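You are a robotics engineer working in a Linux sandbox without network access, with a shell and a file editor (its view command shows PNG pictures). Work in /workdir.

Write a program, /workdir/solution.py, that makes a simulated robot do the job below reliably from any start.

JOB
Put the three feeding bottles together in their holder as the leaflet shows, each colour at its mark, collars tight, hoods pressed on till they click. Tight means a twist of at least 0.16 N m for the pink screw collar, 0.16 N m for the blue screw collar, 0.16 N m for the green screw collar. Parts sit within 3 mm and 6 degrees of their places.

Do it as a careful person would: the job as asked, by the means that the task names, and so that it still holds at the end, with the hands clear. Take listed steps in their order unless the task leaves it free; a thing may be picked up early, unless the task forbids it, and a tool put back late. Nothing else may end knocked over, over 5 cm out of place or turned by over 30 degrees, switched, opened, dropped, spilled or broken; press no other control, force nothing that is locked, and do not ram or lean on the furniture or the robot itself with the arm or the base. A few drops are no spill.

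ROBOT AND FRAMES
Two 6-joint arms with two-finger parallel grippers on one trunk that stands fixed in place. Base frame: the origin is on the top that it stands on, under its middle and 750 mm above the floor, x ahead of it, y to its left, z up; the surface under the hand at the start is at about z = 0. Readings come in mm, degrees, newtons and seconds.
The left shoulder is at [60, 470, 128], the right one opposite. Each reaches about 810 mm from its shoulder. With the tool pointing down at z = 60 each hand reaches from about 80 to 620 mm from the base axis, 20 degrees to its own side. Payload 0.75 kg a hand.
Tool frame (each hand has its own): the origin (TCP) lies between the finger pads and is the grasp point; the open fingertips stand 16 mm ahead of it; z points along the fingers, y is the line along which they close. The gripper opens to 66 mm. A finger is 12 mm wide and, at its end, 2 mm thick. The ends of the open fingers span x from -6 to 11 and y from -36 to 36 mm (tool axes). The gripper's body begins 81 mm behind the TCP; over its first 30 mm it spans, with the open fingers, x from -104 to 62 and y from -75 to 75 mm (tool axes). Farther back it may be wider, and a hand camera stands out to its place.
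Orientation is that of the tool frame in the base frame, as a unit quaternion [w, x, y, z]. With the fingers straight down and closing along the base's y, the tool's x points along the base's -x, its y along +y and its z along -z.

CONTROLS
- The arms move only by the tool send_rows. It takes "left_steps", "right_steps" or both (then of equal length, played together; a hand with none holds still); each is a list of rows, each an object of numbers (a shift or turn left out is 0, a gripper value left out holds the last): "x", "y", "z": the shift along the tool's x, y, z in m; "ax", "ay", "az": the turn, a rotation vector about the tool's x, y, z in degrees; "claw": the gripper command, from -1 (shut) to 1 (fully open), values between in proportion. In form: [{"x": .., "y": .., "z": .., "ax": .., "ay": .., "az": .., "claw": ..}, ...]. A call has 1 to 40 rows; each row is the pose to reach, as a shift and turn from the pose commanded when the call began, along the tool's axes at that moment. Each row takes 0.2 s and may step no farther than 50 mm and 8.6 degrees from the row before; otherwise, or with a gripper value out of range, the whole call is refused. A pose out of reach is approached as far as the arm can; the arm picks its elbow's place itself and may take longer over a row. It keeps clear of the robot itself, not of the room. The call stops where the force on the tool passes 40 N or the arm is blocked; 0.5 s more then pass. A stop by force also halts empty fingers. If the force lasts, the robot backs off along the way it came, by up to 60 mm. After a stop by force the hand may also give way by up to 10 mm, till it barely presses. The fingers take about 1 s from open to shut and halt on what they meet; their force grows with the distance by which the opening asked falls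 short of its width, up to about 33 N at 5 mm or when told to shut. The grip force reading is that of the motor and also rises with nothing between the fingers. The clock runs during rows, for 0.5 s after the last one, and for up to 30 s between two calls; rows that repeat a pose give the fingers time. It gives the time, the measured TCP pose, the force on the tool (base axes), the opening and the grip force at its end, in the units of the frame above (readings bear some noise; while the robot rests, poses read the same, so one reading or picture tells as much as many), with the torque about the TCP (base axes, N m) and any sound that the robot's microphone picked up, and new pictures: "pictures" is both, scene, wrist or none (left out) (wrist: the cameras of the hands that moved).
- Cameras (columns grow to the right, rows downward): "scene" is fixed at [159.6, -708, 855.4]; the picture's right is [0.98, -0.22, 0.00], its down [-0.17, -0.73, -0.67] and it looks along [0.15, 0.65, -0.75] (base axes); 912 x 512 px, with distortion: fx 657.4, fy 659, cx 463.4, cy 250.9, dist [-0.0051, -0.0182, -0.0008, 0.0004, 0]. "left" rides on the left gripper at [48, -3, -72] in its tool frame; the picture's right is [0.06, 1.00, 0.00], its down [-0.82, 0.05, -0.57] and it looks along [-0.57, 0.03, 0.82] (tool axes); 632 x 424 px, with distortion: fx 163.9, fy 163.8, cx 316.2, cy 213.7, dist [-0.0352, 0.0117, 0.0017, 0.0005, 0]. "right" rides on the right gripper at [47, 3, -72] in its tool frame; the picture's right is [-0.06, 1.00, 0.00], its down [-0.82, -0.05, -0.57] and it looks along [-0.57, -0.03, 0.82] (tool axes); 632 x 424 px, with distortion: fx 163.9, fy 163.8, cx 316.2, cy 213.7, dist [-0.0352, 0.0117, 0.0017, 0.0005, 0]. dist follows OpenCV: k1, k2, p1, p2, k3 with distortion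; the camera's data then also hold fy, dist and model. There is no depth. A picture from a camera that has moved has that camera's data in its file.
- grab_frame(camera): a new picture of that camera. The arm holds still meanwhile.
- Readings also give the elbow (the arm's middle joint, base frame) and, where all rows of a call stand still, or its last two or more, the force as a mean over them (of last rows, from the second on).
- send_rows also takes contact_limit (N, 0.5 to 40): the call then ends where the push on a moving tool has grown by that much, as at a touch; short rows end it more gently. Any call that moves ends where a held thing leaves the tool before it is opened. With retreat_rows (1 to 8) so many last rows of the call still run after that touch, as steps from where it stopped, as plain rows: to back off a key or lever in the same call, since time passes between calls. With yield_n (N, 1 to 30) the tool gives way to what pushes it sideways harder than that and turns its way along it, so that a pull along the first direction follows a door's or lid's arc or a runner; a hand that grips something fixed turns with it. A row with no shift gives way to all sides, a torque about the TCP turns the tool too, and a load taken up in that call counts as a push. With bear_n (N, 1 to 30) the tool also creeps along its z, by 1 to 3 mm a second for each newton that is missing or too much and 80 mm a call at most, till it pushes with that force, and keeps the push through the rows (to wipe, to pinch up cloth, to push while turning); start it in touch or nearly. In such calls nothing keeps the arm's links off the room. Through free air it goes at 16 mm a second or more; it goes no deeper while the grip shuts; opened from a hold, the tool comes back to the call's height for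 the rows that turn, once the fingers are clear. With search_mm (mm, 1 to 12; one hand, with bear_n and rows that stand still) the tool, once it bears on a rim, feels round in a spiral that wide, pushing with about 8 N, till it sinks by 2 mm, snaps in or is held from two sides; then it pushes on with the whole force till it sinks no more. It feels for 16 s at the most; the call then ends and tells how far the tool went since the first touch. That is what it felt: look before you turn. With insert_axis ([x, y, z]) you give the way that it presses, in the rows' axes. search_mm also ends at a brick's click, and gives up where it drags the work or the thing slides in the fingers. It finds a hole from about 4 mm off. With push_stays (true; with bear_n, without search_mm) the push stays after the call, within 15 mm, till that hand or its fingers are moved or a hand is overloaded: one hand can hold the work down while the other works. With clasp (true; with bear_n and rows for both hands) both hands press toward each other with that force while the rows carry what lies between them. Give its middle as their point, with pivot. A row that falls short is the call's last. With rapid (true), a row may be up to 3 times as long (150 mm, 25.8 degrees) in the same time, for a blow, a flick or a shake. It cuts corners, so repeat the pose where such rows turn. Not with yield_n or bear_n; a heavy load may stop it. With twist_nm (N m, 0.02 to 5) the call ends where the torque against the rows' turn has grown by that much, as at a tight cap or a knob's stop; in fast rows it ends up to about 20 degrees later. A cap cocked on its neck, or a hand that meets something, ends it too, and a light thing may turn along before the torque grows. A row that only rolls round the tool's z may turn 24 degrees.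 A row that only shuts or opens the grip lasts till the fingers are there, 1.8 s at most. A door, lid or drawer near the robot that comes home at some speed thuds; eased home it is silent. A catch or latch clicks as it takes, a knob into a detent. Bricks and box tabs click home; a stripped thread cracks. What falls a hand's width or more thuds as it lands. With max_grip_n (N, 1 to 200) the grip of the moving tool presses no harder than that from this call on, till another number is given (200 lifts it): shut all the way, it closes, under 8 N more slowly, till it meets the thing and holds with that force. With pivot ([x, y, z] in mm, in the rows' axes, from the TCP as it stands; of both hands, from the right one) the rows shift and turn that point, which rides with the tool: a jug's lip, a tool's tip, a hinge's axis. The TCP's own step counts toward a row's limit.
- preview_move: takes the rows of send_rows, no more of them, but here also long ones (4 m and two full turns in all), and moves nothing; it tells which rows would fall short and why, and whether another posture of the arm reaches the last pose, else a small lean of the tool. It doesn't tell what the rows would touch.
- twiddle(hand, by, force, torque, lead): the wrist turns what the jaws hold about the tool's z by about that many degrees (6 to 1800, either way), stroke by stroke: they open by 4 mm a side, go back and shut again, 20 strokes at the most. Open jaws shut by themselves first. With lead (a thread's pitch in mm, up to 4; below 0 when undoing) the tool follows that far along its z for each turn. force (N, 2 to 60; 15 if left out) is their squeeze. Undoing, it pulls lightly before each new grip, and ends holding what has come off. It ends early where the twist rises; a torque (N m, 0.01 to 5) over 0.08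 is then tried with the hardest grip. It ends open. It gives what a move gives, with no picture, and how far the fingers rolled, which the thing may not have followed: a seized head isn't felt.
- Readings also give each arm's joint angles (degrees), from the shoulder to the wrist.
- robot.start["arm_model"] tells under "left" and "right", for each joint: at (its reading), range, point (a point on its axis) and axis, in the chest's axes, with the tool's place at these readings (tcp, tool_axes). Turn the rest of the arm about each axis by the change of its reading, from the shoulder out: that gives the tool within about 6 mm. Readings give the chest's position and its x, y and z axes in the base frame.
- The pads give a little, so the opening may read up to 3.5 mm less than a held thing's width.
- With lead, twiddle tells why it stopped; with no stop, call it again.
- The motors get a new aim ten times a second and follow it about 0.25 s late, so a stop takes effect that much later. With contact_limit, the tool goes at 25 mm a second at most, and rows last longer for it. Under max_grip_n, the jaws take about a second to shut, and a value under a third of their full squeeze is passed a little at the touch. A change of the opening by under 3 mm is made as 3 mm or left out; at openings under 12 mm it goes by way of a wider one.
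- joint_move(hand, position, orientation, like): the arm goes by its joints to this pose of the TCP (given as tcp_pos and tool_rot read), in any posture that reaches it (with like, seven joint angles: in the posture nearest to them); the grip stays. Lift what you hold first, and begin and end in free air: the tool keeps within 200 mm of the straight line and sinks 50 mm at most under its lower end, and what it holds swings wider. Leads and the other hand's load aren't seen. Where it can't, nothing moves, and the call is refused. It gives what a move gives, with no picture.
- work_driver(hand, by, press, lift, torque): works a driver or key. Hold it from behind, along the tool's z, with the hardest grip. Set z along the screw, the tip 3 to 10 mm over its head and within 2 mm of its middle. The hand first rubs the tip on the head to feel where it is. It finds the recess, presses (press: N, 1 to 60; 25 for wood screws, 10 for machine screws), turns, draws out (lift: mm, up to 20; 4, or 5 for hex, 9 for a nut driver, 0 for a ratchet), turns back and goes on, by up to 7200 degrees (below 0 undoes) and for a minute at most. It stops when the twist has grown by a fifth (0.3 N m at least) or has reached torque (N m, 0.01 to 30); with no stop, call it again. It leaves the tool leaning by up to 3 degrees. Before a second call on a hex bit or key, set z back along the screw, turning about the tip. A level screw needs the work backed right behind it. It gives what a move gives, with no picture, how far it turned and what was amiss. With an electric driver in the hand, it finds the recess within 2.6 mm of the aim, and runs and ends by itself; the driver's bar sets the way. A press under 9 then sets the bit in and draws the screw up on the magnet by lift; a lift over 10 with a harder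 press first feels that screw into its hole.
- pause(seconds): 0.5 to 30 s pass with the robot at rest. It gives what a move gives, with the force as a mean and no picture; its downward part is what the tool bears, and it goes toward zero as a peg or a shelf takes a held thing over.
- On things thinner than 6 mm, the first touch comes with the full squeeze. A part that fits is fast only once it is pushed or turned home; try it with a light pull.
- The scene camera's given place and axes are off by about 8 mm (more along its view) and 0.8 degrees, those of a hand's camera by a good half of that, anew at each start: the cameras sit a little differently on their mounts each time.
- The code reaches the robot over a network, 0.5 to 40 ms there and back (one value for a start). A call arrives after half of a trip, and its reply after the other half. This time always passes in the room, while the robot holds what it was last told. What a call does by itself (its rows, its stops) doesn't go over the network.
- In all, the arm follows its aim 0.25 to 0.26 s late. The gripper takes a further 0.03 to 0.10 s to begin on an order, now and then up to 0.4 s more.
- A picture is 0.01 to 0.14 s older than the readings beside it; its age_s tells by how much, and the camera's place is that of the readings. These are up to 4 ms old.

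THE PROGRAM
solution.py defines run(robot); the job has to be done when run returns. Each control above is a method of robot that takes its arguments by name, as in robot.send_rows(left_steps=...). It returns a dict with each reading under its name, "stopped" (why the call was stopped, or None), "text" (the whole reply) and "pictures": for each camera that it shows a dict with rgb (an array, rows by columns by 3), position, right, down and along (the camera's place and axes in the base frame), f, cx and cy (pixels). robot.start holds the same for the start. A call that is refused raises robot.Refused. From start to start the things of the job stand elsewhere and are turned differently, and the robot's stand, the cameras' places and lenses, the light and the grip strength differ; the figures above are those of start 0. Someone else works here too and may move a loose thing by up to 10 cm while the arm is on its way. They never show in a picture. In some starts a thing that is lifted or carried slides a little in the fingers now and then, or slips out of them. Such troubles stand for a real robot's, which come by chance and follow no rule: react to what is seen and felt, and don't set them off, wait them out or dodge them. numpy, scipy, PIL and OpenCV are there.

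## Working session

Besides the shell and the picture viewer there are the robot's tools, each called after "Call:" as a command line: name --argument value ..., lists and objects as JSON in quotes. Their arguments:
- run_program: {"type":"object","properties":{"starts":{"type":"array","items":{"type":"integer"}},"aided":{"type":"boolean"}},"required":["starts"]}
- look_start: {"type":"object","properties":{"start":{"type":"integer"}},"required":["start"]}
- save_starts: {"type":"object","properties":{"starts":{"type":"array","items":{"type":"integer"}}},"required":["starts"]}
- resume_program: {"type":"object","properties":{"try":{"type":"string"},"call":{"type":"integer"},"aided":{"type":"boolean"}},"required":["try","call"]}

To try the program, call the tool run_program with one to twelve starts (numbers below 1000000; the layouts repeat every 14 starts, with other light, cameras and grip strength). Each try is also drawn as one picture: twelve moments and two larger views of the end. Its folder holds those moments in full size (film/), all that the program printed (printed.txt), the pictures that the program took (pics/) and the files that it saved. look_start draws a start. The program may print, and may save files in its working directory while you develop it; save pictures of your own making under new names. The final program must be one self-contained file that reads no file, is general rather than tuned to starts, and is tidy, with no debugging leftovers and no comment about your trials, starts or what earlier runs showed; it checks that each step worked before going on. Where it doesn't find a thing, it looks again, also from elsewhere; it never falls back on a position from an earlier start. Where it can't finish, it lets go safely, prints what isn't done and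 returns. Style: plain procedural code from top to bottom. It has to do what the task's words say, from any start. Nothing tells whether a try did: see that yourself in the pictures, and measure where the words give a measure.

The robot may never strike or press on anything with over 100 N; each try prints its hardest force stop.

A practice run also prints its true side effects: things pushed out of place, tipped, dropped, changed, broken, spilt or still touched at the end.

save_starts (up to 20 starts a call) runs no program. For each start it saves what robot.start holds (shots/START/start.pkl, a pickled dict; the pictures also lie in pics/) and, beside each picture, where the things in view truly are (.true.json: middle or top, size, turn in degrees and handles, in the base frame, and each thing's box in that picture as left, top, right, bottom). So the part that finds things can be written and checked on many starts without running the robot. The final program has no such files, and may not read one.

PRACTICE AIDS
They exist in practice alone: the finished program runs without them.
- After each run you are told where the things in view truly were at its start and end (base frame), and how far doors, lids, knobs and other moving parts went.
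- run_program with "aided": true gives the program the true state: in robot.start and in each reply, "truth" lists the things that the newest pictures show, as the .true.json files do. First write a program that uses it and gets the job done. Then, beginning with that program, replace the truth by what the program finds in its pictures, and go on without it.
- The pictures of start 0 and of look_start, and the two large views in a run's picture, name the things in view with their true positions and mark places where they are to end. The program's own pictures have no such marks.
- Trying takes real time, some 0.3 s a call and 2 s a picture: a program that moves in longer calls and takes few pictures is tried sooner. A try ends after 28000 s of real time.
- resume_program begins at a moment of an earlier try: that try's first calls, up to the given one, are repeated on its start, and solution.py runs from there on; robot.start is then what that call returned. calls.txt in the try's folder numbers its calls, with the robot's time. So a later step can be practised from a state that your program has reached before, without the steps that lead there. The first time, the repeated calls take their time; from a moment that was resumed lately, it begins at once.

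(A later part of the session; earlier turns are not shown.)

```bash
cd /workdir && cat src/b_vision.py src/c_find.py
```

```text
# ---------------------------------------------------------------- what the things look like

COLOURS = ('pink', 'blue', 'green')
# For each tint: its hues (middle, half width, fading) and the saturations from which it begins and fully counts.
TINTS = {'pink': (332, 17, 14, 0.10, 0.19), 'blue': (209, 16, 13, 0.10, 0.19), 'green': (137, 24, 19, 0.10, 0.19),
         'pale pink': (335, 28, 12, 0.035, 0.08), 'pale blue': (215, 28, 20, 0.05, 0.11), 'pale green': (126, 42, 18, 0.035, 0.08),
         'amber': (39, 7, 6, 0.22, 0.35), 'cream': (53, 8, 6, 0.08, 0.16)}

# Outlines (radius, height) of the round parts, from the axis at the foot round the outside to the top.
PROFILES = {
    'bottle': [(0, 0), (21, 0), (25.6, 4.5), (25.6, 87), (24, 91), (19.9, 99), (19.9, 112), (16.3, 112), (16.3, 98), (0, 98)],
    'tube': [(0, 0), (2.5, 0), (4.9, 1.7), (4.9, 45.5), (15.8, 55.1), (15.8, 60.1), (19.5, 60.1), (19.5, 62), (8, 62), (8, 69), (5.6, 74),
             (0, 74)],
    'teat': [(0, 20), (11, 10), (12, 0), (19.4, 0), (19.4, 2), (14.4, 2), (14.4, 12), (12, 16.7), (5.3, 25.8), (5.3, 29), (5.7, 34.5),
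             (5, 37.5), (0, 39)],
    'collar': [(16, 16.5), (21.2, 16.5), (21.2, 0), (24.9, 0), (24.9, 17.8), (23.8, 18.8), (20.1, 18.8), (20.1, 24.4), (19.5, 25.1),
               (14.6, 25.1), (16, 16.5)],
    'hood': [(0, 38), (20, 20), (21, 0), (23.6, 0), (23.6, 18.7), (22.4, 27.6), (18.8, 36.6), (11.1, 41.8), (0, 42.5)],
}
HEIGHTS = {kind: max(z for _, z in profile) for kind, profile in PROFILES.items()}
RADII = {kind: max(r for r, _ in profile) for kind, profile in PROFILES.items()}

# The holder in its own frame: x runs from the pink pocket to the green one.
POCKETS = {colour: np.array([82.0 * (k - 1), 6.0, 0.0]) for k, colour in enumerate(COLOURS)}
PLATE, POCKET_INNER, POCKET_OUTER, POCKET_TOP = (124.9, 47.0, 9.9), 26.3, 31.8, 32.3
DISC_RADIUS, MARK_HEIGHT, BAR_OFFSET, BAR_HALF = 22.0, 11.0, -42.0, (24.8, 6.8)

# Edges of the finger on the tool's +y side, y counted from its pad: two points and the way out of the finger.
FINGER_EDGES = [((7.35, 1.05, 16), (12.5, 12.9, -10), (1, 0, 0)), ((7.35, 0.05, 16), (-2.75, 0.05, 16), (0, -1, 0)),
                ((-2.75, 0.05, 16), (-19.6, 4.6, -30), (0, -1, 0))]


# ---------------------------------------------------------------- pictures

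def to_pixels(view, points):
    """Pixels of points given in the camera's frame."""
    lens = view['lens']
    k1, k2, p1, p2, k3 = lens['dist']
    depth = np.maximum(points[..., 2], 1e-3)
    x, y = points[..., 0] / depth, points[..., 1] / depth
    r = np.minimum(x * x + y * y, 12.0)
    scale = 1 + r * (k1 + r * (k2 + r * k3))
    return np.stack([lens['f'] * (x * scale + 2 * p1 * x * y + p2 * (r + 2 * x * x)) + lens['cx'],
                     lens['fy'] * (y * scale + p1 * (r + 2 * y * y) + 2 * p2 * x * y) + lens['cy']], -1)


def project(view, points):
    place, rot = view['camera']
    return to_pixels(view, (points - place) @ rot)


def rays_through(view, pixels):
    lens = view['lens']
    matrix = np.array([[lens['f'], 0, lens['cx']], [0, lens['fy'], lens['cy']], [0, 0, 1]])
    flat = cv2.undistortPointsIter(np.asarray(pixels, float).reshape(-1, 1, 2), matrix, np.array(lens['dist'], float),
                                   None, None, (cv2.TERM_CRITERIA_COUNT, 15, 0)).reshape(-1, 2)
    return unit(np.c_[flat, np.ones(len(flat))] @ view['camera'][1].T)


def at_height(view, ray, height):
    """Where a ray from the camera meets the level of that height."""
    eye = view['camera'][0]
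    return eye + ray * (height - eye[2]) / min(ray[2], -1e-3)


def sample(image, pixels):
    grid = np.clip(pixels, -9, 2000).astype(np.float32).reshape(-1, pixels.shape[-2], 2)
    return cv2.remap(image, grid, None, cv2.INTER_LINEAR, borderMode=cv2.BORDER_REPLICATE).reshape(
        pixels.shape[:-1] + image.shape[2:])


def matching(colours, tint):
    """How well colours fit a tint (0 to 1)."""
    hue, saturation, value = cv2.cvtColor(colours.reshape(1, -1, 3), cv2.COLOR_RGB2HSV).T.reshape((3,) + colours.shape[:-1])
    if tint == 'white':
        return ramp(saturation, 0.25, 0.12) * ramp(value, 0.35, 0.6)
    if tint == 'dark':
        return ramp(value, 0.42, 0.25)
    middle, width, fading, faint, full = TINTS[tint]
    return ramp(np.abs(wrap(hue - middle)), width + fading, width) * ramp(saturation, faint, full) * ramp(value, 0.1, 0.2)


def camera_reading(picture):
    u, _, v = np.linalg.svd(np.array([picture['right'], picture['down'], picture['along']], float).T)
    return np.array(picture['position'], float), u @ v


def compose(outer, inner):
    return outer[0] + outer[1] @ inner[0], outer[1] @ inner[1]


def invert(pose):
    return -pose[1].T @ pose[0], pose[1].T


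def moved_by(pose, thing):
    """A thing given in a frame, seen from the frame in which that one has this pose."""
    place, rot = compose(pose, (thing['place'], thing['rot']))
    return dict(thing, place=place, rot=rot)


def aim_view(view):
    """Work out where the tool and the camera were, by the present calibration."""
    hand, q = view['hand'], view['joints']
    view['tool'] = chain(hand, q + arms[hand]['offsets'])[:2]
    view['camera'] = compose(view['tool'], arms[hand]['mount'])


def finger_mask(view, shape):
    """1 where the hand itself, or the picture's border, hides the scene."""
    mask = np.ones(shape, np.uint8)
    mask[2:-2, 2:-2] = 0
    place, rot = arms[view['hand']]['mount']
    near, far = np.array(FINGER_EDGES[0][:2], float), np.array(FINGER_EDGES[2][:2], float)
    for side in (-1, 1):
        corners = np.array([far[1], far[0], FINGER_EDGES[1][0], near[0], near[1]]) + [0, view['opening'] / 2, 0]
        pixels = to_pixels(view, (corners * [1, side, 1] - place) @ rot)
        border = shape[1] * (side + 1) / 2
        below = pixels[0] + unit(pixels[0] - pixels[1]) * shape[0]
        outline = np.vstack([below, pixels, [border, pixels[-1, 1] + 20], [border, below[1]]])
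        cv2.fillPoly(mask, [np.round(outline).astype(np.int32)], 1)
    mask[int(0.8 * shape[0]):] = 1
    return cv2.dilate(mask, np.ones((5, 5), np.uint8))


def make_view(hand, picture, opening):
    """A hand camera's picture, white balanced, with where it was taken from."""
    image = cv2.GaussianBlur(picture['rgb'].astype(np.float32) / 255, (0, 0), 0.6)
    thin = image[:image.shape[0] // 2:2, ::2].reshape(-1, 3)
    pale = thin[(thin.min(1) > 0.55) & (thin.max(1) < 0.95) & (np.ptp(thin, axis=1) < 0.16 * thin.max(1))]
    if len(pale) > 300:
        bright = pale[pale.sum(1) >= np.median(pale.sum(1))]
        arms[hand]['whites'].append(np.median(bright / bright.mean(1, keepdims=True), axis=0))
    if arms[hand]['whites']:
        image /= np.median(arms[hand]['whites'], axis=0).astype(np.float32)
    tool = compose(camera_reading(picture), invert(arms[hand]['read_mount']))
    q = solve_joints(hand, *tool)
    view = {'hand': hand, 'joints': read_joints(hand, reading) if q is None else q, 'opening': opening, 'image': image,
            'lens': {key: picture[key] for key in ('f', 'fy', 'cx', 'cy', 'dist')}}
    view['mask'] = finger_mask(view, image.shape[:2])
    aim_view(view)
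    return view


def look(hand):
    return make_view(hand, robot.grab_frame(camera=hand)['pictures'][hand], reading[hand + '_grip_width'])


# ---------------------------------------------------------------- outlines

def tint_of(thing):
    return {'tube': 'cream', 'teat': 'amber', 'bottle': 'pale %s' % thing['colour']}.get(thing['kind'], thing['colour'])


def middle_of(thing):
    return thing['place'] + thing['rot'][:, 2] * HEIGHTS.get(thing['kind'], 0) / 2


def crosses(profile, starts, ways, near, far):
    """Which rays (in a round part's frame) meet its surface between the parameters near and far."""
    (r0, z0), (r1, z1) = np.array(profile[:-1], float).T, np.array(profile[1:], float).T
    z1 = np.where(z1 == z0, z0 + 0.01, z1)
    slope = (r1 - r0) / (z1 - z0)
    x, y, z = (starts[:, k:k + 1] for k in range(3))
    dx, dy, dz = (ways[:, k:k + 1] for k in range(3))
    radius, growth = r0 + slope * (z - z0), slope * dz
    a = dx * dx + dy * dy - growth * growth + 1e-12
    b, c = x * dx + y * dy - radius * growth, x * x + y * y - radius * radius
    square = b * b - a * c
    hit = np.zeros(square.shape, bool)
    for sign in (-1, 1):
        s = (-b + sign * np.sqrt(np.abs(square))) / a
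        hit |= (square > 0) & (s > near) & (s < far) & ((z + s * dz - z0) * (z + s * dz - z1) <= 0)
    return hit.any(1)


def round_outline(thing, eye):
    """Points on the edges that a round part shows to the eye (all in the part's frame)."""
    profile = np.array(PROFILES[thing['kind']], float)
    runs = np.diff(profile, axis=0)
    faces = unit(np.c_[runs[:, 1], -runs[:, 0]])
    distance, bearing = max(np.hypot(eye[0], eye[1]), 1e-3), np.arctan2(eye[1], eye[0])
    spots = []
    for k, (radius, height) in enumerate(profile[:-1]):
        if radius > 0:
            around = np.linspace(0, 2 * np.pi, int(np.clip(3 * radius, 20, 64)), endpoint=False)
            toward = np.c_[distance * np.cos(around) - radius, np.full(len(around), eye[2] - height)]
            if faces[k - 1, 0] * faces[k, 1] - faces[k - 1, 1] * faces[k, 0] > 0:
                front = [toward @ faces[k - 1] > 0, toward @ faces[k] > 0]
                sharp = faces[k - 1] @ faces[k] < 0.5
                for a in np.flatnonzero((front[0] != front[1]) | (front[0] & sharp)):
                    spots.append((radius, height, around[a], *unit(faces[k - 1] + faces[k]), 0, 0, front[0][a] == front[1][a]))
        if faces[k, 0] > 0.05:
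            cosine = (radius - faces[k, 1] * (eye[2] - height) / faces[k, 0]) / distance
            count = int(np.ceil(length(runs[k]) / 3))
            for share in (np.arange(count) + 0.5) / count if abs(cosine) < 1 else []:
                for side in (-1, 1):
                    spots.append((*(profile[k] + share * runs[k]), side * np.arccos(cosine), *faces[k], *runs[k], 0))
    radius, height, around, out_r, out_z, run_r, run_z, crease = np.array(spots, float).T
    outward = np.c_[np.cos(around + bearing), np.sin(around + bearing), 0 * around]
    points = outward * radius[:, None] + height[:, None] * UP
    along = np.where((run_z == 0)[:, None], np.cross(UP, outward), outward * run_r[:, None] + run_z[:, None] * UP)
    bulge, sight = outward * out_r[:, None] + out_z[:, None] * UP, unit(eye - points)
    normals = unit(np.cross(along, sight))
    normals *= np.where((normals * bulge).sum(1) < 0, -1, 1)[:, None]
    beside = points + np.where(crease[:, None] > 0, bulge, normals) * 0.4
    keep = ~crosses(profile, beside, sight, 0.0, 1e4)
    inner = (crease > 0) | crosses(profile, beside, sight, -1e4, 0.0)
    return points[keep], normals[keep], np.full(keep.sum(), tint_of(thing)), inner[keep]


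def holder_outline(eye):
    """Points on the edges that the holder shows to the eye (all in the holder's frame)."""
    around = np.linspace(0, 2 * np.pi, 32, endpoint=False)
    ring = np.c_[np.cos(around), np.sin(around), 0 * around]
    pieces = []

    def box(middle, half, counts, tint):
        for axis in (0, 1):
            for side in (-1, 1):
                points = np.tile(middle, (counts[axis], 1))
                points[:, axis] += side * half[axis]
                points[:, 1 - axis] += np.linspace(-1, 1, counts[axis]) * (half[1 - axis] - 5)
                pieces.append((points, np.tile(side * np.eye(3)[axis], (counts[axis], 1)), tint, False))

    box(PLATE[2] * UP, PLATE, (12, 36), 'white')
    for colour, pocket in POCKETS.items():
        box(pocket + [0, BAR_OFFSET, MARK_HEIGHT], BAR_HALF, (3, 9), colour)
        pieces.append((pocket + ring * DISC_RADIUS + MARK_HEIGHT * UP, ring, colour, False))
        pieces.append((pocket + ring * POCKET_INNER + POCKET_TOP * UP, -ring, 'white', True))
        pieces.append((pocket + ring * POCKET_OUTER + POCKET_TOP * UP, ring, 'white', True))
    points, normals = np.vstack([p[0] for p in pieces]), np.vstack([p[1] for p in pieces])
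    tints, inner = (np.concatenate([np.full(len(p[0]), p[k]) for p in pieces]) for k in (2, 3))
    sight = unit(eye - points)
    keep = (tints != 'white') | inner | ((sight * normals).sum(1) < 0)
    for pocket in POCKETS.values():
        wall = [(POCKET_OUTER + 2, 12), (POCKET_OUTER + 2, POCKET_TOP), (POCKET_INNER - 1.5, POCKET_TOP), (POCKET_INNER - 1.5, 12)]
        keep &= inner | ~crosses(wall, points - pocket, sight, 0.0, 1e4)
    sideways = unit(np.cross(np.cross(UP, normals), sight))
    return points[keep], sideways[keep], tints[keep], inner[keep]


def finger_outline(opening, eye):
    """Points on the fingers' edges, in the tool's frame."""
    points, normals = [], []
    for side in (-1, 1):
        for start, end, out in np.array(FINGER_EDGES, float):
            spots = (start + np.linspace(0.2, 0.85, 10)[:, None] * (end - start) + [0, opening / 2, 0]) * [1, side, 1]
            across = unit(np.cross((end - start) * [1, side, 1], eye - spots))
            points.append(spots)
            normals.append(across * np.sign(across @ (out * [1, side, 1]))[:, None])
    points = np.vstack(points)
    return points, np.vstack(normals), np.full(len(points), 'dark'), np.zeros(len(points), bool)


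def hidden(points, eye, others):
    """Which points lie behind one of the other parts."""
    behind = np.zeros(len(points), bool)
    sight = unit(eye - points)
    for other in others:
        if other['kind'] in PROFILES:
            offset = middle_of(other) - points
            close = np.linalg.norm(np.cross(offset, sight), axis=1) < np.hypot(HEIGHTS[other['kind']] / 2, 28)
            if close.any():
                fat = [(r + 1.2 * (r > 0), z) for r, z in PROFILES[other['kind']]]
                behind[close] |= crosses(fat, (points[close] - other['place']) @ other['rot'], sight[close] @ other['rot'], 2.5, 1e4)
    return behind


# ---------------------------------------------------------------- fitting outlines to pictures

def find_edges(view, thing, reach, others=()):
    """For each visible outline point, the three likeliest picture edges within reach (px) across it."""
    eye = view['camera'][0]
    local = (eye - thing['place']) @ thing['rot']
    if thing['kind'] == 'holder':
        points, normals, tints, inner = holder_outline(local)
    elif thing['kind'] == 'fingers':
        points, normals, tints, inner = finger_outline(view['opening'], local)
    else:
        points, normals, tints, inner = round_outline(thing, local)
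    points, normals = thing['place'] + points @ thing['rot'].T, normals @ thing['rot'].T
    pixels = project(view, points)
    keep = ((points - eye) @ view['camera'][1][:, 2] > 12) & ~hidden(points, eye, others) & (points[:, 2] > thing.get('sunk', -99))
    keep &= sample(view['mask'], pixels) == 0
    seen = keep[~inner].mean() if (~inner).any() else 0.0
    if reach > 4 or length(local) > 330:
        keep &= ~inner
    if keep.sum() < 8:
        return None
< truncated lines 293-349 >
...grees) along a frame's axes."""
    both = np.kron(np.eye(2), frame)
    return both @ np.diag(1.0 / np.hstack([np.ones(2) * across, up, np.ones(2) * tilt, spin]) ** 2) @ both.T


def fit(thing, views, prior, reach=8, others=(), expected=None):
    """Move a thing until its outline lies on the views' edges. The result tells its support (0 to 1)."""
    expected = expected or thing
    stages = [(r, (r / 2, r / 3, r / 4)) for r in (16, 8) if r <= reach] + [(4, (2, 1.4, 1)), (2.5, (0.9, 0.8, 0.8))]
    for radius, spreads in stages:
        found = [edges for edges in (find_edges(view, thing, radius, others) for view in views) if edges]
        if not found:
            return dict(thing, support=0.0, seen=0.0, information=np.zeros((6, 6)))
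        step, home = np.zeros(6), difference(thing, expected)
        for spread in spreads:
            terms = [weigh_edges(edges, step, spread) for edges in found]
            information = sum(term[0] for term in terms)
            step += np.linalg.solve(information + prior, sum(term[1] for term in terms) + prior @ (home - step))
        thing = shifted(thing, step)
    seen = np.array([edges['seen'] for edges in found]) + 1e-6
    return dict(thing, support=float(np.average([term[2] for term in terms], weights=seen)), seen=float(seen.max()),
                information=information)


# ---------------------------------------------------------------- finding things

MAT = 8.0
RESTING_TILTS = {'bottle': (0, 90, 180), 'tube': (0, 75, 180), 'teat': (0, 20, 110), 'collar': (0, 90, 180), 'hood': (0, 90, 180)}
SORTS = [(kind, colour) for kind in ('bottle', 'collar', 'hood') for colour in COLOURS] + [('tube', None), ('teat', None)]


def tilt_of(thing):
    return angle_between(thing['rot'][:, 2], UP)


def on_table(spot):
    """Whether a spot lies in the part of the table that the hands can work on."""
    return 70 < spot[0] < 530 and abs(spot[1]) < 680


def lowest_of(part):
    radii, heights = np.array(PROFILES[part['kind']], float).T
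    rise = part['rot'][2, 2]
    return part['place'][2] + (heights * rise - radii * np.sqrt(max(1 - rise * rise, 0))).min()


def blobs(view, tint):
    """Patches of one colour: the ray through each one's middle, its box and its pixels."""
    found, matches = [], (matching(view['image'], tint) > 0.6) & (view['mask'] == 0)
    value = cv2.max(cv2.max(view['image'][..., 0], view['image'][..., 1]), view['image'][..., 2])
    for brightness in (0.15, 0.62):
        patches = cv2.morphologyEx((matches & (value > brightness)).astype(np.uint8), cv2.MORPH_OPEN, np.ones((2, 2)))
        count, labels, boxes, middles = cv2.connectedComponentsWithStats(patches)
        for k in range(1, count):
            if boxes[k, 4] > 40 and not any(length(middles[k] - blob['middle']) < 2 for blob in found):
                found.append({'middle': middles[k], 'ray': rays_through(view, middles[k])[0], 'box': boxes[k, :4], 'labels': labels, 'label': k})
    return found


def explained(view, blob, tint, known):
    """Whether a patch belongs to one of the known things."""
    spots, shade = [], tint.split()[-1]
    for thing in known:
        if thing['kind'] == 'holder' and shade in POCKETS:
            spots += [thing['place'] + thing['rot'] @ (POCKETS[shade] + [0, side, MARK_HEIGHT]) for side in (0, BAR_OFFSET)]
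        elif thing['kind'] in RESTING_TILTS and tint_of(thing).endswith(shade):
            spots += [thing['place'] + thing['rot'][:, 2] * HEIGHTS[thing['kind']] * share for share in (0.2, 0.5, 0.8)]
    return any(length(np.cross(spot - view['camera'][0], blob['ray'])) < 22 for spot in spots)


def pixel_grid(view, low, high):
    """A grid over a box of the picture, without the pixels that the hand hides."""
    grid = np.stack(np.meshgrid(*np.linspace(low, high, 26).T), -1).reshape(-1, 2)
    return grid[sample(view['mask'], grid) == 0]


def covers(part, view, rays):
    return crosses(PROFILES[part['kind']], ((view['camera'][0] - part['place']) @ part['rot'])[None], rays @ part['rot'], 0.0, 1e4)


def filling(part, views, others=()):
    """How well the part's colour fills its silhouette, and no more than that (0 to 1)."""
    shared, either = 0.0, 1.0
    for view in views:
        eye = view['camera'][0]
        outline = project(view, part['place'] + round_outline(part, (eye - part['place']) @ part['rot'])[0] @ part['rot'].T)
        grid = pixel_grid(view, outline.min(0), outline.max(0))
        if len(grid):
            rays = rays_through(view, grid)
            free = ~hidden(eye + rays * length(middle_of(part) - eye), eye, others)
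            colours = sample(view['image'], grid)
            match = matching(colours, tint_of(part)) * ramp(colours.max(1), 0.3, 0.45)
            covered = covers(part, view, rays)
            shared, either = shared + (match * covered)[free].sum(), either + np.maximum(match, covered)[free].sum()
    return shared / either


def guess_poses(view, blob, sorts, upright=False):
    """The resting parts whose silhouettes cover a patch best."""
    eye, corner, size = view['camera'][0], blob['box'][:2], blob['box'][2:]
    grid = pixel_grid(view, corner - 0.3 * size.max(), corner + size + 0.3 * size.max())
    ground = at_height(view, blob['ray'], 30)
    if not on_table(ground) or length(ground - eye) > 480:
        return []
    rays, inside = rays_through(view, grid), blob['labels'][tuple(np.round(grid).astype(int).T[::-1])] == blob['label']
    if inside.sum() < 20 or not 18 < np.ptp(rays[inside], axis=0).max() * length(ground - eye) < 190:
        return []
    guesses = []
    for kind, colour in sorts:
        for tilt in RESTING_TILTS[kind][:1 if upright else None]:
            trials = []
            for heading in range(0, 360, 24 if tilt % 180 else 360):
                part = {'kind': kind, 'colour': colour, 'place': np.zeros(3), 'rot': turn([0, 0, heading]) @ turn([0, tilt, 0])}
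                level = middle_of(part)[2] - lowest_of(part) + MAT - 2
                part['place'] = at_height(view, blob['ray'], level) - middle_of(part)
                for _ in range(3):
                    covered = covers(part, view, rays)
                    overlap = (covered & inside).sum() / (covered | inside).sum()
                    if overlap < 0.25:
                        break
                    part['place'] = part['place'] + at_height(view, rays[inside].mean(0), level) - at_height(view, rays[covered].mean(0), level)
                trials.append(dict(part, overlap=overlap))
            guesses += sorted(trials, key=lambda part: -part['overlap'])[:2]
    best = max(part['overlap'] for part in guesses)
    return [part for part in guesses if part['overlap'] > max(0.5, best - 0.1 - 0.15 * (tilt_of(part) < 1))]


def best_views(thing, views, count=6):
    """The nearest views that show a thing's middle."""
    def shows(view):
        pixel = project(view, middle_of(thing)[None])
        return (middle_of(thing) - view['camera'][0]) @ view['camera'][1][:, 2] > 0 and sample(view['mask'], pixel)[0] == 0
    return sorted(filter(shows, views), key=lambda view: length(view['camera'][0] - middle_of(thing)))[:count]


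def find_parts(views, sorts, known, upright=False):
    """All loose parts of these sorts that the views show, besides the known things; the surest first."""
    found = []
    for view in views:
        for tint in sorted({tint_of({'kind': kind, 'colour': colour}) for kind, colour in sorts}):
            alike = [(kind, colour) for kind, colour in sorts if tint_of({'kind': kind, 'colour': colour}) == tint]
            for blob in blobs(view, tint):
                if explained(view, blob, tint, known + [part for part in found if part['score'] > 0.72]):
                    continue
                for guess in guess_poses(view, blob, alike, upright):
                    prior = doubt(12, 8, 2) if upright else doubt(12, 4, 10)
                    part = fit(guess, [view], prior, 8, known)
                    showing = best_views(part, views)
                    if part['support'] > 0.4 and len(showing) > 1:
                        part = fit(part, showing, prior, 8, known, guess)
                    if part['support'] > 0.4 and part['seen'] > 0.5:
                        found.append(dict(part, score=(part['support'] + filling(part, showing, known)) / 2))
    distinct = []
    for part in sorted(found, key=lambda part: -part['score'] - 0.05 * (tilt_of(part) < 8)):
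        if all(length((middle_of(part) - middle_of(other))[:2]) > 24 for other in distinct):
            distinct.append(part)
    return distinct


def find_holder(view, known=()):
    """The holder, from pairs of its colour marks; None if the view doesn't show it."""
    marks = [(POCKETS[colour], at_height(view, blob['ray'], MARK_HEIGHT)) for colour in COLOURS for blob in blobs(view, colour)]
    best = None
    for pocket, spot in marks:
        for next_pocket, next_spot in marks:
            gap, run = next_pocket[0] - pocket[0], next_spot - spot
            for side in (0, BAR_OFFSET) if gap > 0 and abs(length(run) / gap - 1) < 0.18 else ():
                rot = turn([0, 0, np.degrees(np.arctan2(run[1], run[0]))])
                place = (spot + next_spot) / 2 - rot @ ((pocket + next_pocket) / 2 + [0, side, MARK_HEIGHT])
                holder = fit({'kind': 'holder', 'colour': None, 'place': place, 'rot': rot}, [view], doubt(15, 12, 4, 8), 8, known)
                if holder['seen'] > 0.4 and holder['support'] > (best['support'] if best else 0.45):
                    best = holder
    return best


# ---------------------------------------------------------------- calibration

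def sight(view, landmarks, reach):
    """Measure each landmark that the view shows, and keep its pose as the camera saw it."""
    view['sightings'] = {}
    for k, thing in enumerate(landmarks):
        if best_views(thing, [view]) and length(view['camera'][0] - thing['place']) < 460:
            found = fit(thing, [view], doubt(12, 8, 2, 4), reach, [other for other in landmarks if other is not thing])
            if found['support'] > 0.5 and found['seen'] > 0.4:
                floor = np.diag([0.3, 0.3, 0.3, 0.08, 0.08, 0.08]) ** 2
                information = found['information'] @ np.linalg.inv(np.eye(6) + floor @ found['information'])
                view['sightings'][k] = compose(invert(view['camera']), (found['place'], found['rot'])), information


def sight_fingers(hand, views):
    """Measure the fingers, as the hand's camera sees them against the views' brightest backgrounds."""
    own, mount = [view for view in views if view['hand'] == hand], arms[hand]['mount']
    grey = np.sort([view['image'][..., 1] for view in own], axis=0)[len(own) * 3 // 4]
    still = dict(own[0], image=cv2.merge([grey] * 3), mask=0 * own[0]['mask'], camera=mount)
    found = fit({'kind': 'fingers', 'colour': None, 'place': np.zeros(3), 'rot': np.eye(3)}, [still], doubt(4, 4, 0.5, 1), 8)
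    if found['support'] > 0.6:
        arms[hand]['fingers'] = compose(invert(mount), (found['place'], found['rot'])), found['information']


def calibrate(views, landmarks):
    """Adjust the joints' zeros, the cameras' mounts and the landmarks until all sightings agree."""
    spreads = np.tile([1.0] * 3 + [2.5] * 3 + [3.0] * 3 + [0.4] * 3, 2)
    size = 24 + 6 * len(landmarks)
    for tolerance in (3000, 300, 30, 10, 6, 6):
        errors = np.concatenate([np.r_[arms[hand]['offsets'], arms[hand]['mount_error']] for hand in HANDS])
        matrix, gradient = np.diag(np.r_[spreads ** -2.0, np.full(size - 24, 1e-4)]), np.zeros(size)
        gradient[:24] = -errors / spreads ** 2
        terms = []
        for k, thing in enumerate(landmarks):
            jacobian, level = np.zeros((6, size)), 0.0 if thing['kind'] == 'holder' else MAT
            jacobian[:, 24 + 6 * k:30 + 6 * k] = np.eye(6)
            miss = np.r_[0, 0, thing['place'][2] - level, turn_vector(swing(UP, thing['rot'][:, 2]))]
            terms.append((jacobian, miss, doubt(1e4, 0.2, 0.05, 1e4) if thing['kind'] == 'holder' else doubt(1e4, 0.7, 0.3, 1)))
        for first, arm in zip((6, 18), (arms[hand] for hand in HANDS)):
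            if arm['fingers']:
                jacobian, (place, rot) = np.zeros((6, size)), compose(arm['mount'], arm['fingers'][0])
                jacobian[:, first:first + 6] = np.eye(6)
                jacobian[:3, first + 3:first + 6] = np.radians(np.cross(np.eye(3), place - arm['mount'][0])).T
                terms.append((jacobian, np.r_[place, turn_vector(rot)], arm['fingers'][1]))
        for view in views:
            first = 12 * HANDS.index(view['hand'])
            points, axes = chain(view['hand'], view['joints'] + arms[view['hand']]['offsets'])[2:]
            tool_axes = view['tool'][1].T
            for k, (relative, information) in view['sightings'].items():
                place, rot = compose(view['camera'], relative)
                seen = dict(landmarks[k], place=place, rot=rot)
                jacobian = np.zeros((6, size))
                jacobian[:, first:first + 12] = np.r_[
                    np.c_[np.radians(np.cross(axes, middle_of(seen) - points)), axes], np.c_[tool_axes, np.zeros((3, 3))],
                    np.c_[np.radians(np.cross(tool_axes, middle_of(seen) - view['camera'][0])), tool_axes]].T
                jacobian[:, 24 + 6 * k:30 + 6 * k] = -np.eye(6)
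                terms.append((jacobian, difference(landmarks[k], seen), information))
        for jacobian, miss, information in terms:
            weighted = jacobian.T @ information / (1 + miss @ information @ miss / tolerance)
            matrix += weighted @ jacobian
            gradient -= weighted @ miss
        step = np.linalg.solve(matrix, gradient)
        for hand, error in zip(HANDS, (errors + step[:24]).reshape(2, 12)):
            place, rot = arms[hand]['read_mount']
            arms[hand].update(offsets=error[:6], mount_error=error[6:], mount=(place + error[6:9], turn(error[9:]) @ rot))
        landmarks[:] = [shifted(thing, change) for thing, change in zip(landmarks, step[24:].reshape(-1, 6))]
        for view in views:
            aim_view(view)


def add_landmarks(view, views, landmarks):
    """Take a survey view into the calibration."""
    views.append(view)
    sight(view, landmarks, 16)
    calibrate(views, landmarks)
    if not any(thing['kind'] == 'holder' for thing in landmarks):
        landmarks += filter(None, [find_holder(view)])
    landmarks += [part for part in find_parts([view], SORTS, landmarks, upright=True) if part['score'] > 0.65
                  and all(tint_of(part) != tint_of(other) or length(part['place'] - other['place']) > 40 for other in landmarks)]
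    sight(view, landmarks, 8)
    calibrate(views, landmarks)


def refine_calibration(views, landmarks):
    for _ in range(2):
        for hand in {view['hand'] for view in views}:
            sight_fingers(hand, views)
        for view in views:
            sight(view, landmarks, 8)
        calibrate(views, landmarks)
```

```bash
cd /workdir && cat src/d_survey.py src/e_plan.py
```

```text
# ---------------------------------------------------------------- the survey

# Where a hand looks, on its own side: the spot's y, then heading, lean and height of each look.
STATIONS = [(130, [(0, 0, 225), (-70, 0, 215), (-140, 0, 235), (-50, 22, 205), (20, -15, 205), (80, 0, 225), (130, 18, 215)]),
            (310, [(90, 0, 230), (-20, 0, 230)]),
            (470, [(-70, 0, 235), (10, 0, 235), (100, 0, 235), (160, 0, 235)])]
POST_TOP, POST_HOLE = 46.0, 4.3
CELL, MAP_CORNER = 4.0, np.array([0.0, -720.0])
SURE = 0.6


def side_of(hand):
    return np.sign(arms[hand]['shoulder'][1])


def looking_at(hand, spot, heading, lean, height):
    """The tool pose at that height from which the camera has a spot in full view."""
    rot = turn([0, 0, heading]) @ turn([0, -lean, 0]) @ DOWN
    way, eye = rot @ [-0.3, 0, 1], rot @ arms[hand]['mount'][0]
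    return spot - way * (spot[2] - height - eye[2]) / way[2] - eye, rot


def parking(hand):
    return np.array([270.0, 270 * side_of(hand), 240]), downward(-30 * side_of(hand))


def survey_station(hand, station, views, landmarks):
    y, looks = station
    for heading, lean, height in looks:
        pose = looking_at(hand, np.array([280, y * side_of(hand), 10.0]), heading * side_of(hand), lean, height)
        if joints_for(hand, *pose) is not None:
            swing_to(hand, *pose, opening=FULL_OPENING)
            add_landmarks(look(hand), views, landmarks)


def note_holes(view):
    """Note the dark holes ringed with white that a view shows: the posts for the vent tubes."""
    value = view['image'][..., 1]
    dark = (value < 0.5 * cv2.dilate(value, np.ones((13, 13), np.uint8))) & (view['mask'] == 0)
    boxes, middles = cv2.connectedComponentsWithStats(dark.astype(np.uint8))[2:]
    ring = np.array([turn([0, 0, angle])[0] for angle in range(0, 360, 24)])
    for box, middle in zip(boxes[1:], middles[1:]):
        spot = at_height(view, rays_through(view, middle)[0], POST_TOP)
        if 6 <= box[4] < 400 and on_table(spot) and length(spot - view['camera'][0]) < 330:
            size = box[2:4] / np.ptp(project(view, spot + ring * POST_HOLE), axis=0)
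            if np.abs(size - 1).max() < 0.4 and matching(sample(view['image'], project(view, spot + ring * 8)), 'white').min() > 0.5:
                same = [hole for hole in scene['holes'] if length(hole[0] - spot) < 6]
                same[0].append(spot) if same else scene['holes'].append([spot])


def map_mats(views):
    """Map the white mats on which the parts lie, and note the area that the job's things take up."""
    grid = np.stack(np.meshgrid(*(np.arange(n) * CELL + low for n, low in zip((150, 360), MAP_CORNER)), [MAT], indexing='ij'), -1)[:, :, 0]
    white, seen = np.zeros(grid.shape[:2]), np.ones(grid.shape[:2])
    for view in views:
        offsets, pixels = grid - view['camera'][0], project(view, grid)
        shown = (sample(view['mask'], pixels) == 0) & (offsets @ view['camera'][1][:, 2] > 50) & (np.linalg.norm(offsets, axis=2) < 430)
        colours = sample(view['image'], pixels)
        white, seen = white + shown * matching(colours, 'white') * ramp(colours.min(2), 0.45, 0.6), seen + shown
    spots = np.array([middle_of(part)[:2] for part in scene['loose']])
    low, high = scene['area'] = spots.min(0) - 60, spots.max(0) + 60
    off_holder = np.any(np.abs((grid - scene['holder']['place']) @ scene['holder']['rot'])[..., :2] > np.array(PLATE[:2]) + 10, axis=2)
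    patches = (white > 0.45 * seen) & off_holder & np.all((grid[..., :2] > low) & (grid[..., :2] < high), axis=2)
    patches = cv2.morphologyEx(patches.astype(np.uint8), cv2.MORPH_OPEN, np.ones((3, 3)))
    scene['mats'] = np.zeros(patches.shape, np.uint8)
    for outline in cv2.findContours(patches, cv2.RETR_EXTERNAL, cv2.CHAIN_APPROX_SIMPLE)[0]:
        if cv2.contourArea(outline) * CELL ** 2 > 100 ** 2:
            cv2.fillConvexPoly(scene['mats'], cv2.convexHull(outline), 1)
    inside, outside = (cv2.distanceTransform(mask, cv2.DIST_L2, 5) for mask in (scene['mats'], 1 - scene['mats']))
    scene['mats'] = np.clip(inside - outside, -99, 99) * CELL


def into_mat(points):
    """How far points lie inside a mat's edge; below 0 outside."""
    cells = np.clip(np.round((points[..., :2] - MAP_CORNER) / CELL).astype(int), 0, np.array(scene['mats'].shape) - 1)
    return scene['mats'][cells[..., 0], cells[..., 1]]


def fitted_parts():
    return [part for stack in scene['stacks'].values() for part in stack]


def all_things():
    return [scene['holder']] + fitted_parts() + scene['loose']


def without(things, thing):
    return [other for other in things if other is not thing]


def sort_of(part):
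    return part['kind'], part['colour']


def lacking(sort):
    """How many parts of a sort are unaccounted for."""
    present = fitted_parts() + scene['loose'] + [arm['held'] for arm in arms.values() if arm['held']]
    return (1 if sort[1] else len(COLOURS)) - sum(sort_of(part) == sort for part in present)


def take_stock(views, least=SURE):
    """Add those of the lacking parts that the views show."""
    known = [thing for thing in all_things() if thing]
    for part in find_parts(views, [sort for sort in SORTS if lacking(sort)], known):
        if part['score'] > least and lacking(sort_of(part)) and all(length(middle_of(part) - middle_of(other)) > 20 for other in known):
            scene['loose'].append(dict(part, moves=0))


def survey():
    """Look over the table with both hands, calibrate the arms on what they see, and take stock."""
    views, landmarks = [], []
    for hand, other, stations in (('left', 'right', STATIONS), ('right', 'left', STATIONS[:1])):
        swing_to(other, *parking(other))
        for station in stations:
            survey_station(hand, station, views, landmarks)
    refine_calibration(views, landmarks)
    scene['holder'] = next((thing for thing in landmarks if thing['kind'] == 'holder'), None)
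    if not scene['holder']:
        raise Trouble('the holder is not to be seen')
    take_stock(views)
    landmarks = [scene['holder']] + [part for part in scene['loose'] if tilt_of(part) < 5 and abs(part['place'][2] - MAT) < 3]
    refine_calibration(views, landmarks)
    scene['holder'] = landmarks[0]
    for part in scene['loose']:
        part.update(fit(part, best_views(part, views), doubt(3, 3, 4), 4, without(all_things(), part)))
    for view in views:
        note_holes(view)
    map_mats(views)


# ---------------------------------------------------------------- room for the hand

# Each solid as upright cylinders: radius, bottom, top.
SOLIDS = {'bottle': [(25.7, 0, 95), (20, 95, 112)], 'tube': [(5, 0, 48), (12, 48, 54), (19.5, 54, 62), (8, 62, 74)],
          'teat': [(19.4, 0, 2), (14.5, 2, 18), (6, 18, 39)], 'collar': [(24.9, 0, 25)], 'hood': [(23.7, 0, 42.5)],
          'post': [(10.5, 0, POST_TOP)], 'pocket': [(POCKET_OUTER, 0, POCKET_TOP), (55, 0, MARK_HEIGHT)],
          'base': [(106, 0, 24), (68, 0, 175)], 'trunk': [(50, 0, 900)]}
# The finger rail, the camera and the bracket behind it, by two corners in the tool's frame.
HAND_BOXES = [((-22, -75, -97), (22, 75, -73)), ((40, -10, -88), (58, 10, -68)), ((-104, -28, -135), (-55, 28, -92))]
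ARM_RADIUS = 40.0
# The spot between the pads that takes a part, in the tool's frame.
PAD = np.array([2.3, 0.0, 12.0])
# For each kind: the height on it that the fingertips stay above, its width there, and the squeeze (N).
GRIPS = {'bottle': (100.0, 39.8, 20), 'tube': (64.0, 16.0, 15), 'teat': (4.5, 28.8, 4), 'collar': (4.5, 49.8, 20), 'hood': (5.0, 47.2, 12)}
STEM_GRIP = (36.0, 9.8, 15)
FINGER_ROOM, HOVER = 13.0, 55.0


@functools.lru_cache(None)
def hand_points(opening):
    """Points all over the hand, in the tool's frame."""
    points = []
    for z in (16, 11, 5, -2, -10, -20, -32, -45, -59, -73):
        half, thick = min(5.1 + 0.36 * (16 - z), 27), min(1 + 0.47 * (16 - z), 24)
        points += [(PAD[0] + x, side * (opening / 2 + y), z) for side in (-1, 1) for x in np.linspace(-half, half, 5) for y in (0, thick)]
    for low, high in HAND_BOXES:
        points += itertools.product(*(np.linspace(a, b, int((b - a) / 18) + 2) for a, b in zip(low, high)))
    return np.array(points)


def part_points(part):
    """Points round the rims of a part."""
    ring = np.array([turn([0, 0, angle])[0] for angle in range(0, 360, 30)])
    rims = [ring * radius + height * UP for radius, bottom, top in SOLIDS[part['kind']] for height in np.linspace(bottom, top, 3)]
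    return part['place'] + np.vstack(rims) @ part['rot'].T


def upright(kind, place):
    return {'kind': kind, 'colour': None, 'place': np.asarray(place, float), 'rot': np.eye(3)}


def pocket_of(colour):
    return scene['holder']['place'] + scene['holder']['rot'] @ POCKETS[colour]


def obstacles(besides=None):
    """Everything that stands on the table."""
    posts = [upright('post', np.mean(hole, axis=0) * [1, 1, 0]) for hole in scene['holes'] if len(hole) > 1]
    return without(fitted_parts() + scene['loose'], besides) + posts + [upright('pocket', pocket_of(colour)) for colour in COLOURS]


def robot_solids():
    return [upright('base', arm['shoulder'] * [1, 1, 0]) for arm in arms.values()] + [upright('trunk', [-20, 0, 0])]


def gaps(points, things):
    """How far each point is from the nearest of the things; below 0 inside."""
    nearest = np.full(len(points), 999.0)
    for thing in things:
        local = (points - thing['place']) @ thing['rot']
        across = np.hypot(local[:, 0], local[:, 1])
        for radius, bottom, top in SOLIDS[thing['kind']]:
            out, over = across - radius, np.maximum(bottom - local[:, 2], local[:, 2] - top)
            nearest = np.minimum(nearest, np.where((out > 0) & (over > 0), np.hypot(out, over), np.maximum(out, over)))
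    return nearest


def backed_off(pose, distance=HOVER):
    return pose[0] - pose[1][:, 2] * distance, pose[1]


def raised(pose, height):
    return pose[0] + height * UP, pose[1]


def stretch_of(hand, places, ways):
    """The cost of how far the arm has to stretch, for TCP places and the fingers' directions."""
    wrists = places - ways * (LINKS[5, 2] + LINKS[6, 2])
    return np.maximum(np.linalg.norm(wrists - arms[hand]['shoulder'], axis=-1) - 535, 0) ** 2 / 600


def hardship(hand, pose, opening, things, rise):
    """How awkward it is for the hand to come to a pose and leave it: stretched, cramped, or out over unknown ground."""
    way = [pose, backed_off(pose, 20), backed_off(pose), raised(pose, 20), raised(pose, rise)]
    q = joints_for(hand, *pose)
    if q is None or abs(q[5]) > 160 or joints_for(hand, *way[2]) is None or joints_for(hand, *way[4]) is None:
        return np.inf
    body = hand_points(opening) @ pose[1].T
    joints = chain(hand, q + arms[hand]['offsets'])[2]
    forearm = np.vstack([np.linspace(joints[2], joints[4], 8), np.linspace(joints[4], backed_off(pose, 100 + ARM_RADIUS)[0], 3)])
    points = np.vstack([body + place for place, _ in way] + [forearm])
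    thickness = np.r_[np.zeros(len(points) - len(forearm)), np.full(len(forearm), ARM_RADIUS)]
    gap = (gaps(points, things) - thickness).min()
    ground = points[:, 2] - thickness - MAT * (into_mat(points) > -2)
    gap = min(gap, (ground + np.where(np.linalg.norm(points - pose[0], axis=1) < 35 + opening / 2, 10, -5)).min())
    if gap < 2.5 or ground.min() < 1.5:
        return np.inf
    low, high = scene['area']
    beyond = max(0, (body + pose[0] - np.r_[high, 999])[:, :2].max(), low[1] - (body + pose[0])[:, 1].min())
    twist = (q[3] / 70) ** 4 + (q[5] / 190) ** 4 + max(0, 30 - q[4]) ** 2 / 150 + abs(q[5] - read_joints(hand, reading)[5]) / 700
    return max(0, 12 - gap) ** 2 / 12 + 6 / gap + (beyond / 20) ** 2 + twist + stretch_of(hand, pose[0], pose[1][:, 2])


def best_of(hand, options, things, rise=HOVER):
    """The cheapest of the options: each has a tool pose, an opening and a cost of its own. None if none will do."""
    best = None
    spot = options[0]['pose'][0]
    things = [thing for thing in things + robot_solids() if length((thing['place'] - spot)[:2]) < 330]
    for option in options:
        option['least'] = option['cost'] + stretch_of(hand, option['pose'][0], option['pose'][1][:, 2])
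    for option in sorted(options, key=lambda option: option['least']):
        if option['least'] > (best['total'] - 0.2 if best else 60):
            break
        awkward = hardship(hand, option['pose'], option['opening'], things, rise)
        if option['cost'] + awkward < (best['total'] if best else np.inf):
            best = dict(option, hand=hand, hardship=awkward, total=option['cost'] + awkward)
    return best


def levelled(part):
    """The same part, turned about its axis so that its y is level."""
    axis = part['rot'][:, 2]
    return dict(part, rot=turn([0, 0, np.degrees(np.arctan2(axis[1], axis[0]))]) @ turn([0, tilt_of(part), 0]))


def tool_for(part, held, spin=0.0):
    """The tool pose at which a held part has the given pose, turned about its own axis by the spin."""
    return compose((part['place'], part['rot'] @ turn([0, 0, spin])), invert((held['place'], held['rot'])))


def slant_cost(rot):
    return (angle_between(rot[:, 2], -UP) / 30) ** 2 + (rot[2, 1] / 0.4) ** 2


def plan_grasp(hand, part, to_fit):
    """The best way to take a part: so that it can be fitted, or else only to lay it elsewhere."""
    tilt, options = tilt_of(part), []
    widest = min(62, (16 if to_fit else 32) + tilt) if to_fit or part['kind'] in ('bottle', 'tube', 'teat') else 32 + tilt
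    holds = [(GRIPS[part['kind']], angle) for angle in range(0, int(widest) + 1, 6 if widest < 70 else 12)]
    if part['kind'] == 'tube' and not to_fit and tilt > 45:
        holds = [(STEM_GRIP, angle) for angle in range(45, 136, 10)]
    level = levelled(part)
    for (lowest, width, squeeze), angle in holds:
        for signed in {angle, -angle}:
            rot = turn([0, signed, 0]) @ DOWN
            height = lowest + 4 * abs(rot[2, 2]) + 5.5 * abs(rot[0, 2]) if width > STEM_GRIP[1] else lowest - 4
            held = dict(part, place=PAD - rot[:, 2] * height, rot=rot, width=width, squeeze=squeeze, tries=2 * to_fit)
            for spin in range(0, 360, 12):
                pose = tool_for(level, held, spin)
                cost = slant_cost(pose[1]) + (max(0, angle - (0 if to_fit else max(0, tilt - 45) + 45 * (tilt > 45))) / 28) ** 2
                options.append({'pose': pose, 'held': held, 'opening': min(width + FINGER_ROOM, FULL_OPENING), 'cost': cost})
    return best_of(hand, options, obstacles(part))


def plan_release(hand, target, rise):
    """The best tool pose for setting the held part down as the target stands."""
    held = arms[hand]['held']
    poses = [tool_for(target, held, spin) for spin in range(0, 360, 8)]
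    opening = min(held['width'] + FINGER_ROOM, FULL_OPENING)
    beside = [thing for thing in obstacles() if length((thing['place'] - target['place'])[:2]) > 8]
    return best_of(hand, [{'pose': pose, 'opening': opening, 'cost': slant_cost(pose[1])} for pose in poses], beside, rise)


def plan_resting_place(hand):
    """A free, flat spot for the held part from where the left hand can take it on; the part as it will lie there."""
    held = arms[hand]['held']
    in_hand = angle_between(held['rot'][:, 2], -UP)
    tilt = RESTING_TILTS['tube'][1] if held['kind'] == 'tube' else 0 if in_hand < 66 else 90
    radius = RADII[held['kind']] if tilt == 0 else HEIGHTS[held['kind']] / 2 + 10
    low, high = scene['area']
    spots = np.array(list(itertools.product(np.arange(100, high[0] - 60, 8), np.arange(low[1] + 40, high[1] - 40, 8), [MAT + 3])))
    room, inside = gaps(spots, obstacles() + robot_solids()) - radius, into_mat(spots)
    costs = np.maximum(0, 45 - room) ** 2 / 200 + np.where(inside > 0, np.maximum(0, radius + 4 - inside) / 6, 2.5)
    costs += sum(stretch_of(each, spots + 20 * UP, -UP) for each in {hand, 'left'}) + np.linalg.norm(spots - tool_pose(hand)[0], axis=1) / 400
    costs += np.maximum(0, 230 - np.linalg.norm((spots - arms['left']['shoulder'])[:, :2], axis=1)) / 20
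    between_arms = (np.abs(spots[:, 1]) < 90) & (spots[:, 0] < 330)
    costs[(room < 12) | ~((inside > 0.8 * radius) | ((inside < -radius - 8) & between_arms))] = np.inf
    plans = []
    while costs.min() < 40 and (len(plans) < 3 or costs.min() < min(plan[0] for plan in plans) - 4):
        k = costs.argmin()
        for heading in range(0, 360, 45 if tilt else 360):
            part = dict(held, place=np.zeros(3), rot=turn([0, 0, heading]) @ turn([0, tilt, 0]))
            part['place'] = (spots[k] - middle_of(part)) * [1, 1, 0] + (MAT * (inside[k] > 0) - lowest_of(part)) * UP
            release = plan_release(hand, part, HOVER)
            onward = release and plan_grasp('left', part, True)
            if onward:
                plans.append((costs[k] + release['total'] + onward['total'], len(plans), part))
        costs[np.linalg.norm(spots - spots[k], axis=1) < 30] = np.inf
    if not plans:
        raise Trouble('there is no free spot for the %s' % held['kind'])
    return min(plans)[2]


def within_reach(hand, pose):
    """The pose, lowered as far as it takes for the arm to reach it with ease."""
    for _ in range(30):
        if joints_for(hand, *raised(pose, 12)) is not None:
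            break
        pose = raised(pose, -5)
    return pose


def travel(hand, place, rot, opening=None):
    """Go to a pose over the top of all that is on the way. Loose things get a wide berth, as they may have been moved."""
    start, held = tool_pose(hand), arms[hand]['held']
    body = np.vstack([hand_points(FULL_OPENING)] + ([part_points(held)] if held else []))
    far = length((place - start[0])[:2]) > 60
    points = np.vstack([np.r_[spot[:2], 0] + body @ turned.T for spot, turned in [start] + swing_path(hand, start, (place, rot))])
    height = (135 if any(map(lacking, SORTS)) else 70) - points[:, 2].min() if far else 0
    for thing in obstacles():
        rims = part_points(thing)
        berth = np.ptp(rims[:, :2], axis=0).max() / 2 + (100 if far and 'moves' in thing else 20)
        near = np.linalg.norm((points - rims.mean(0))[:, :2], axis=1) < berth
        if near.any():
            height = max(height, rims[:, 2].max() + (22 if far else 10) - points[near, 2].min())
    over_start, over_end = (raised(pose, max(0, height - pose[0][2])) for pose in (start, (place, rot)))
    over_start, over_end = (max(within_reach(hand, over), pose, key=lambda each: each[0][2])
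                            for over, pose in ((over_start, start), (over_end, (place, rot))))
    if over_start[0][2] > start[0][2] + 4:
        move(hand, *over_start)
    across = swing_path(hand, tool_pose(hand), over_end)
    follow(hand, [within_reach(hand, raised(pose, max(0, height - pose[0][2]))) for pose in across[:-1]] + across[-1:], opening)
    if over_end[0][2] > place[2] + 1:
        move(hand, place, rot, 30)
```

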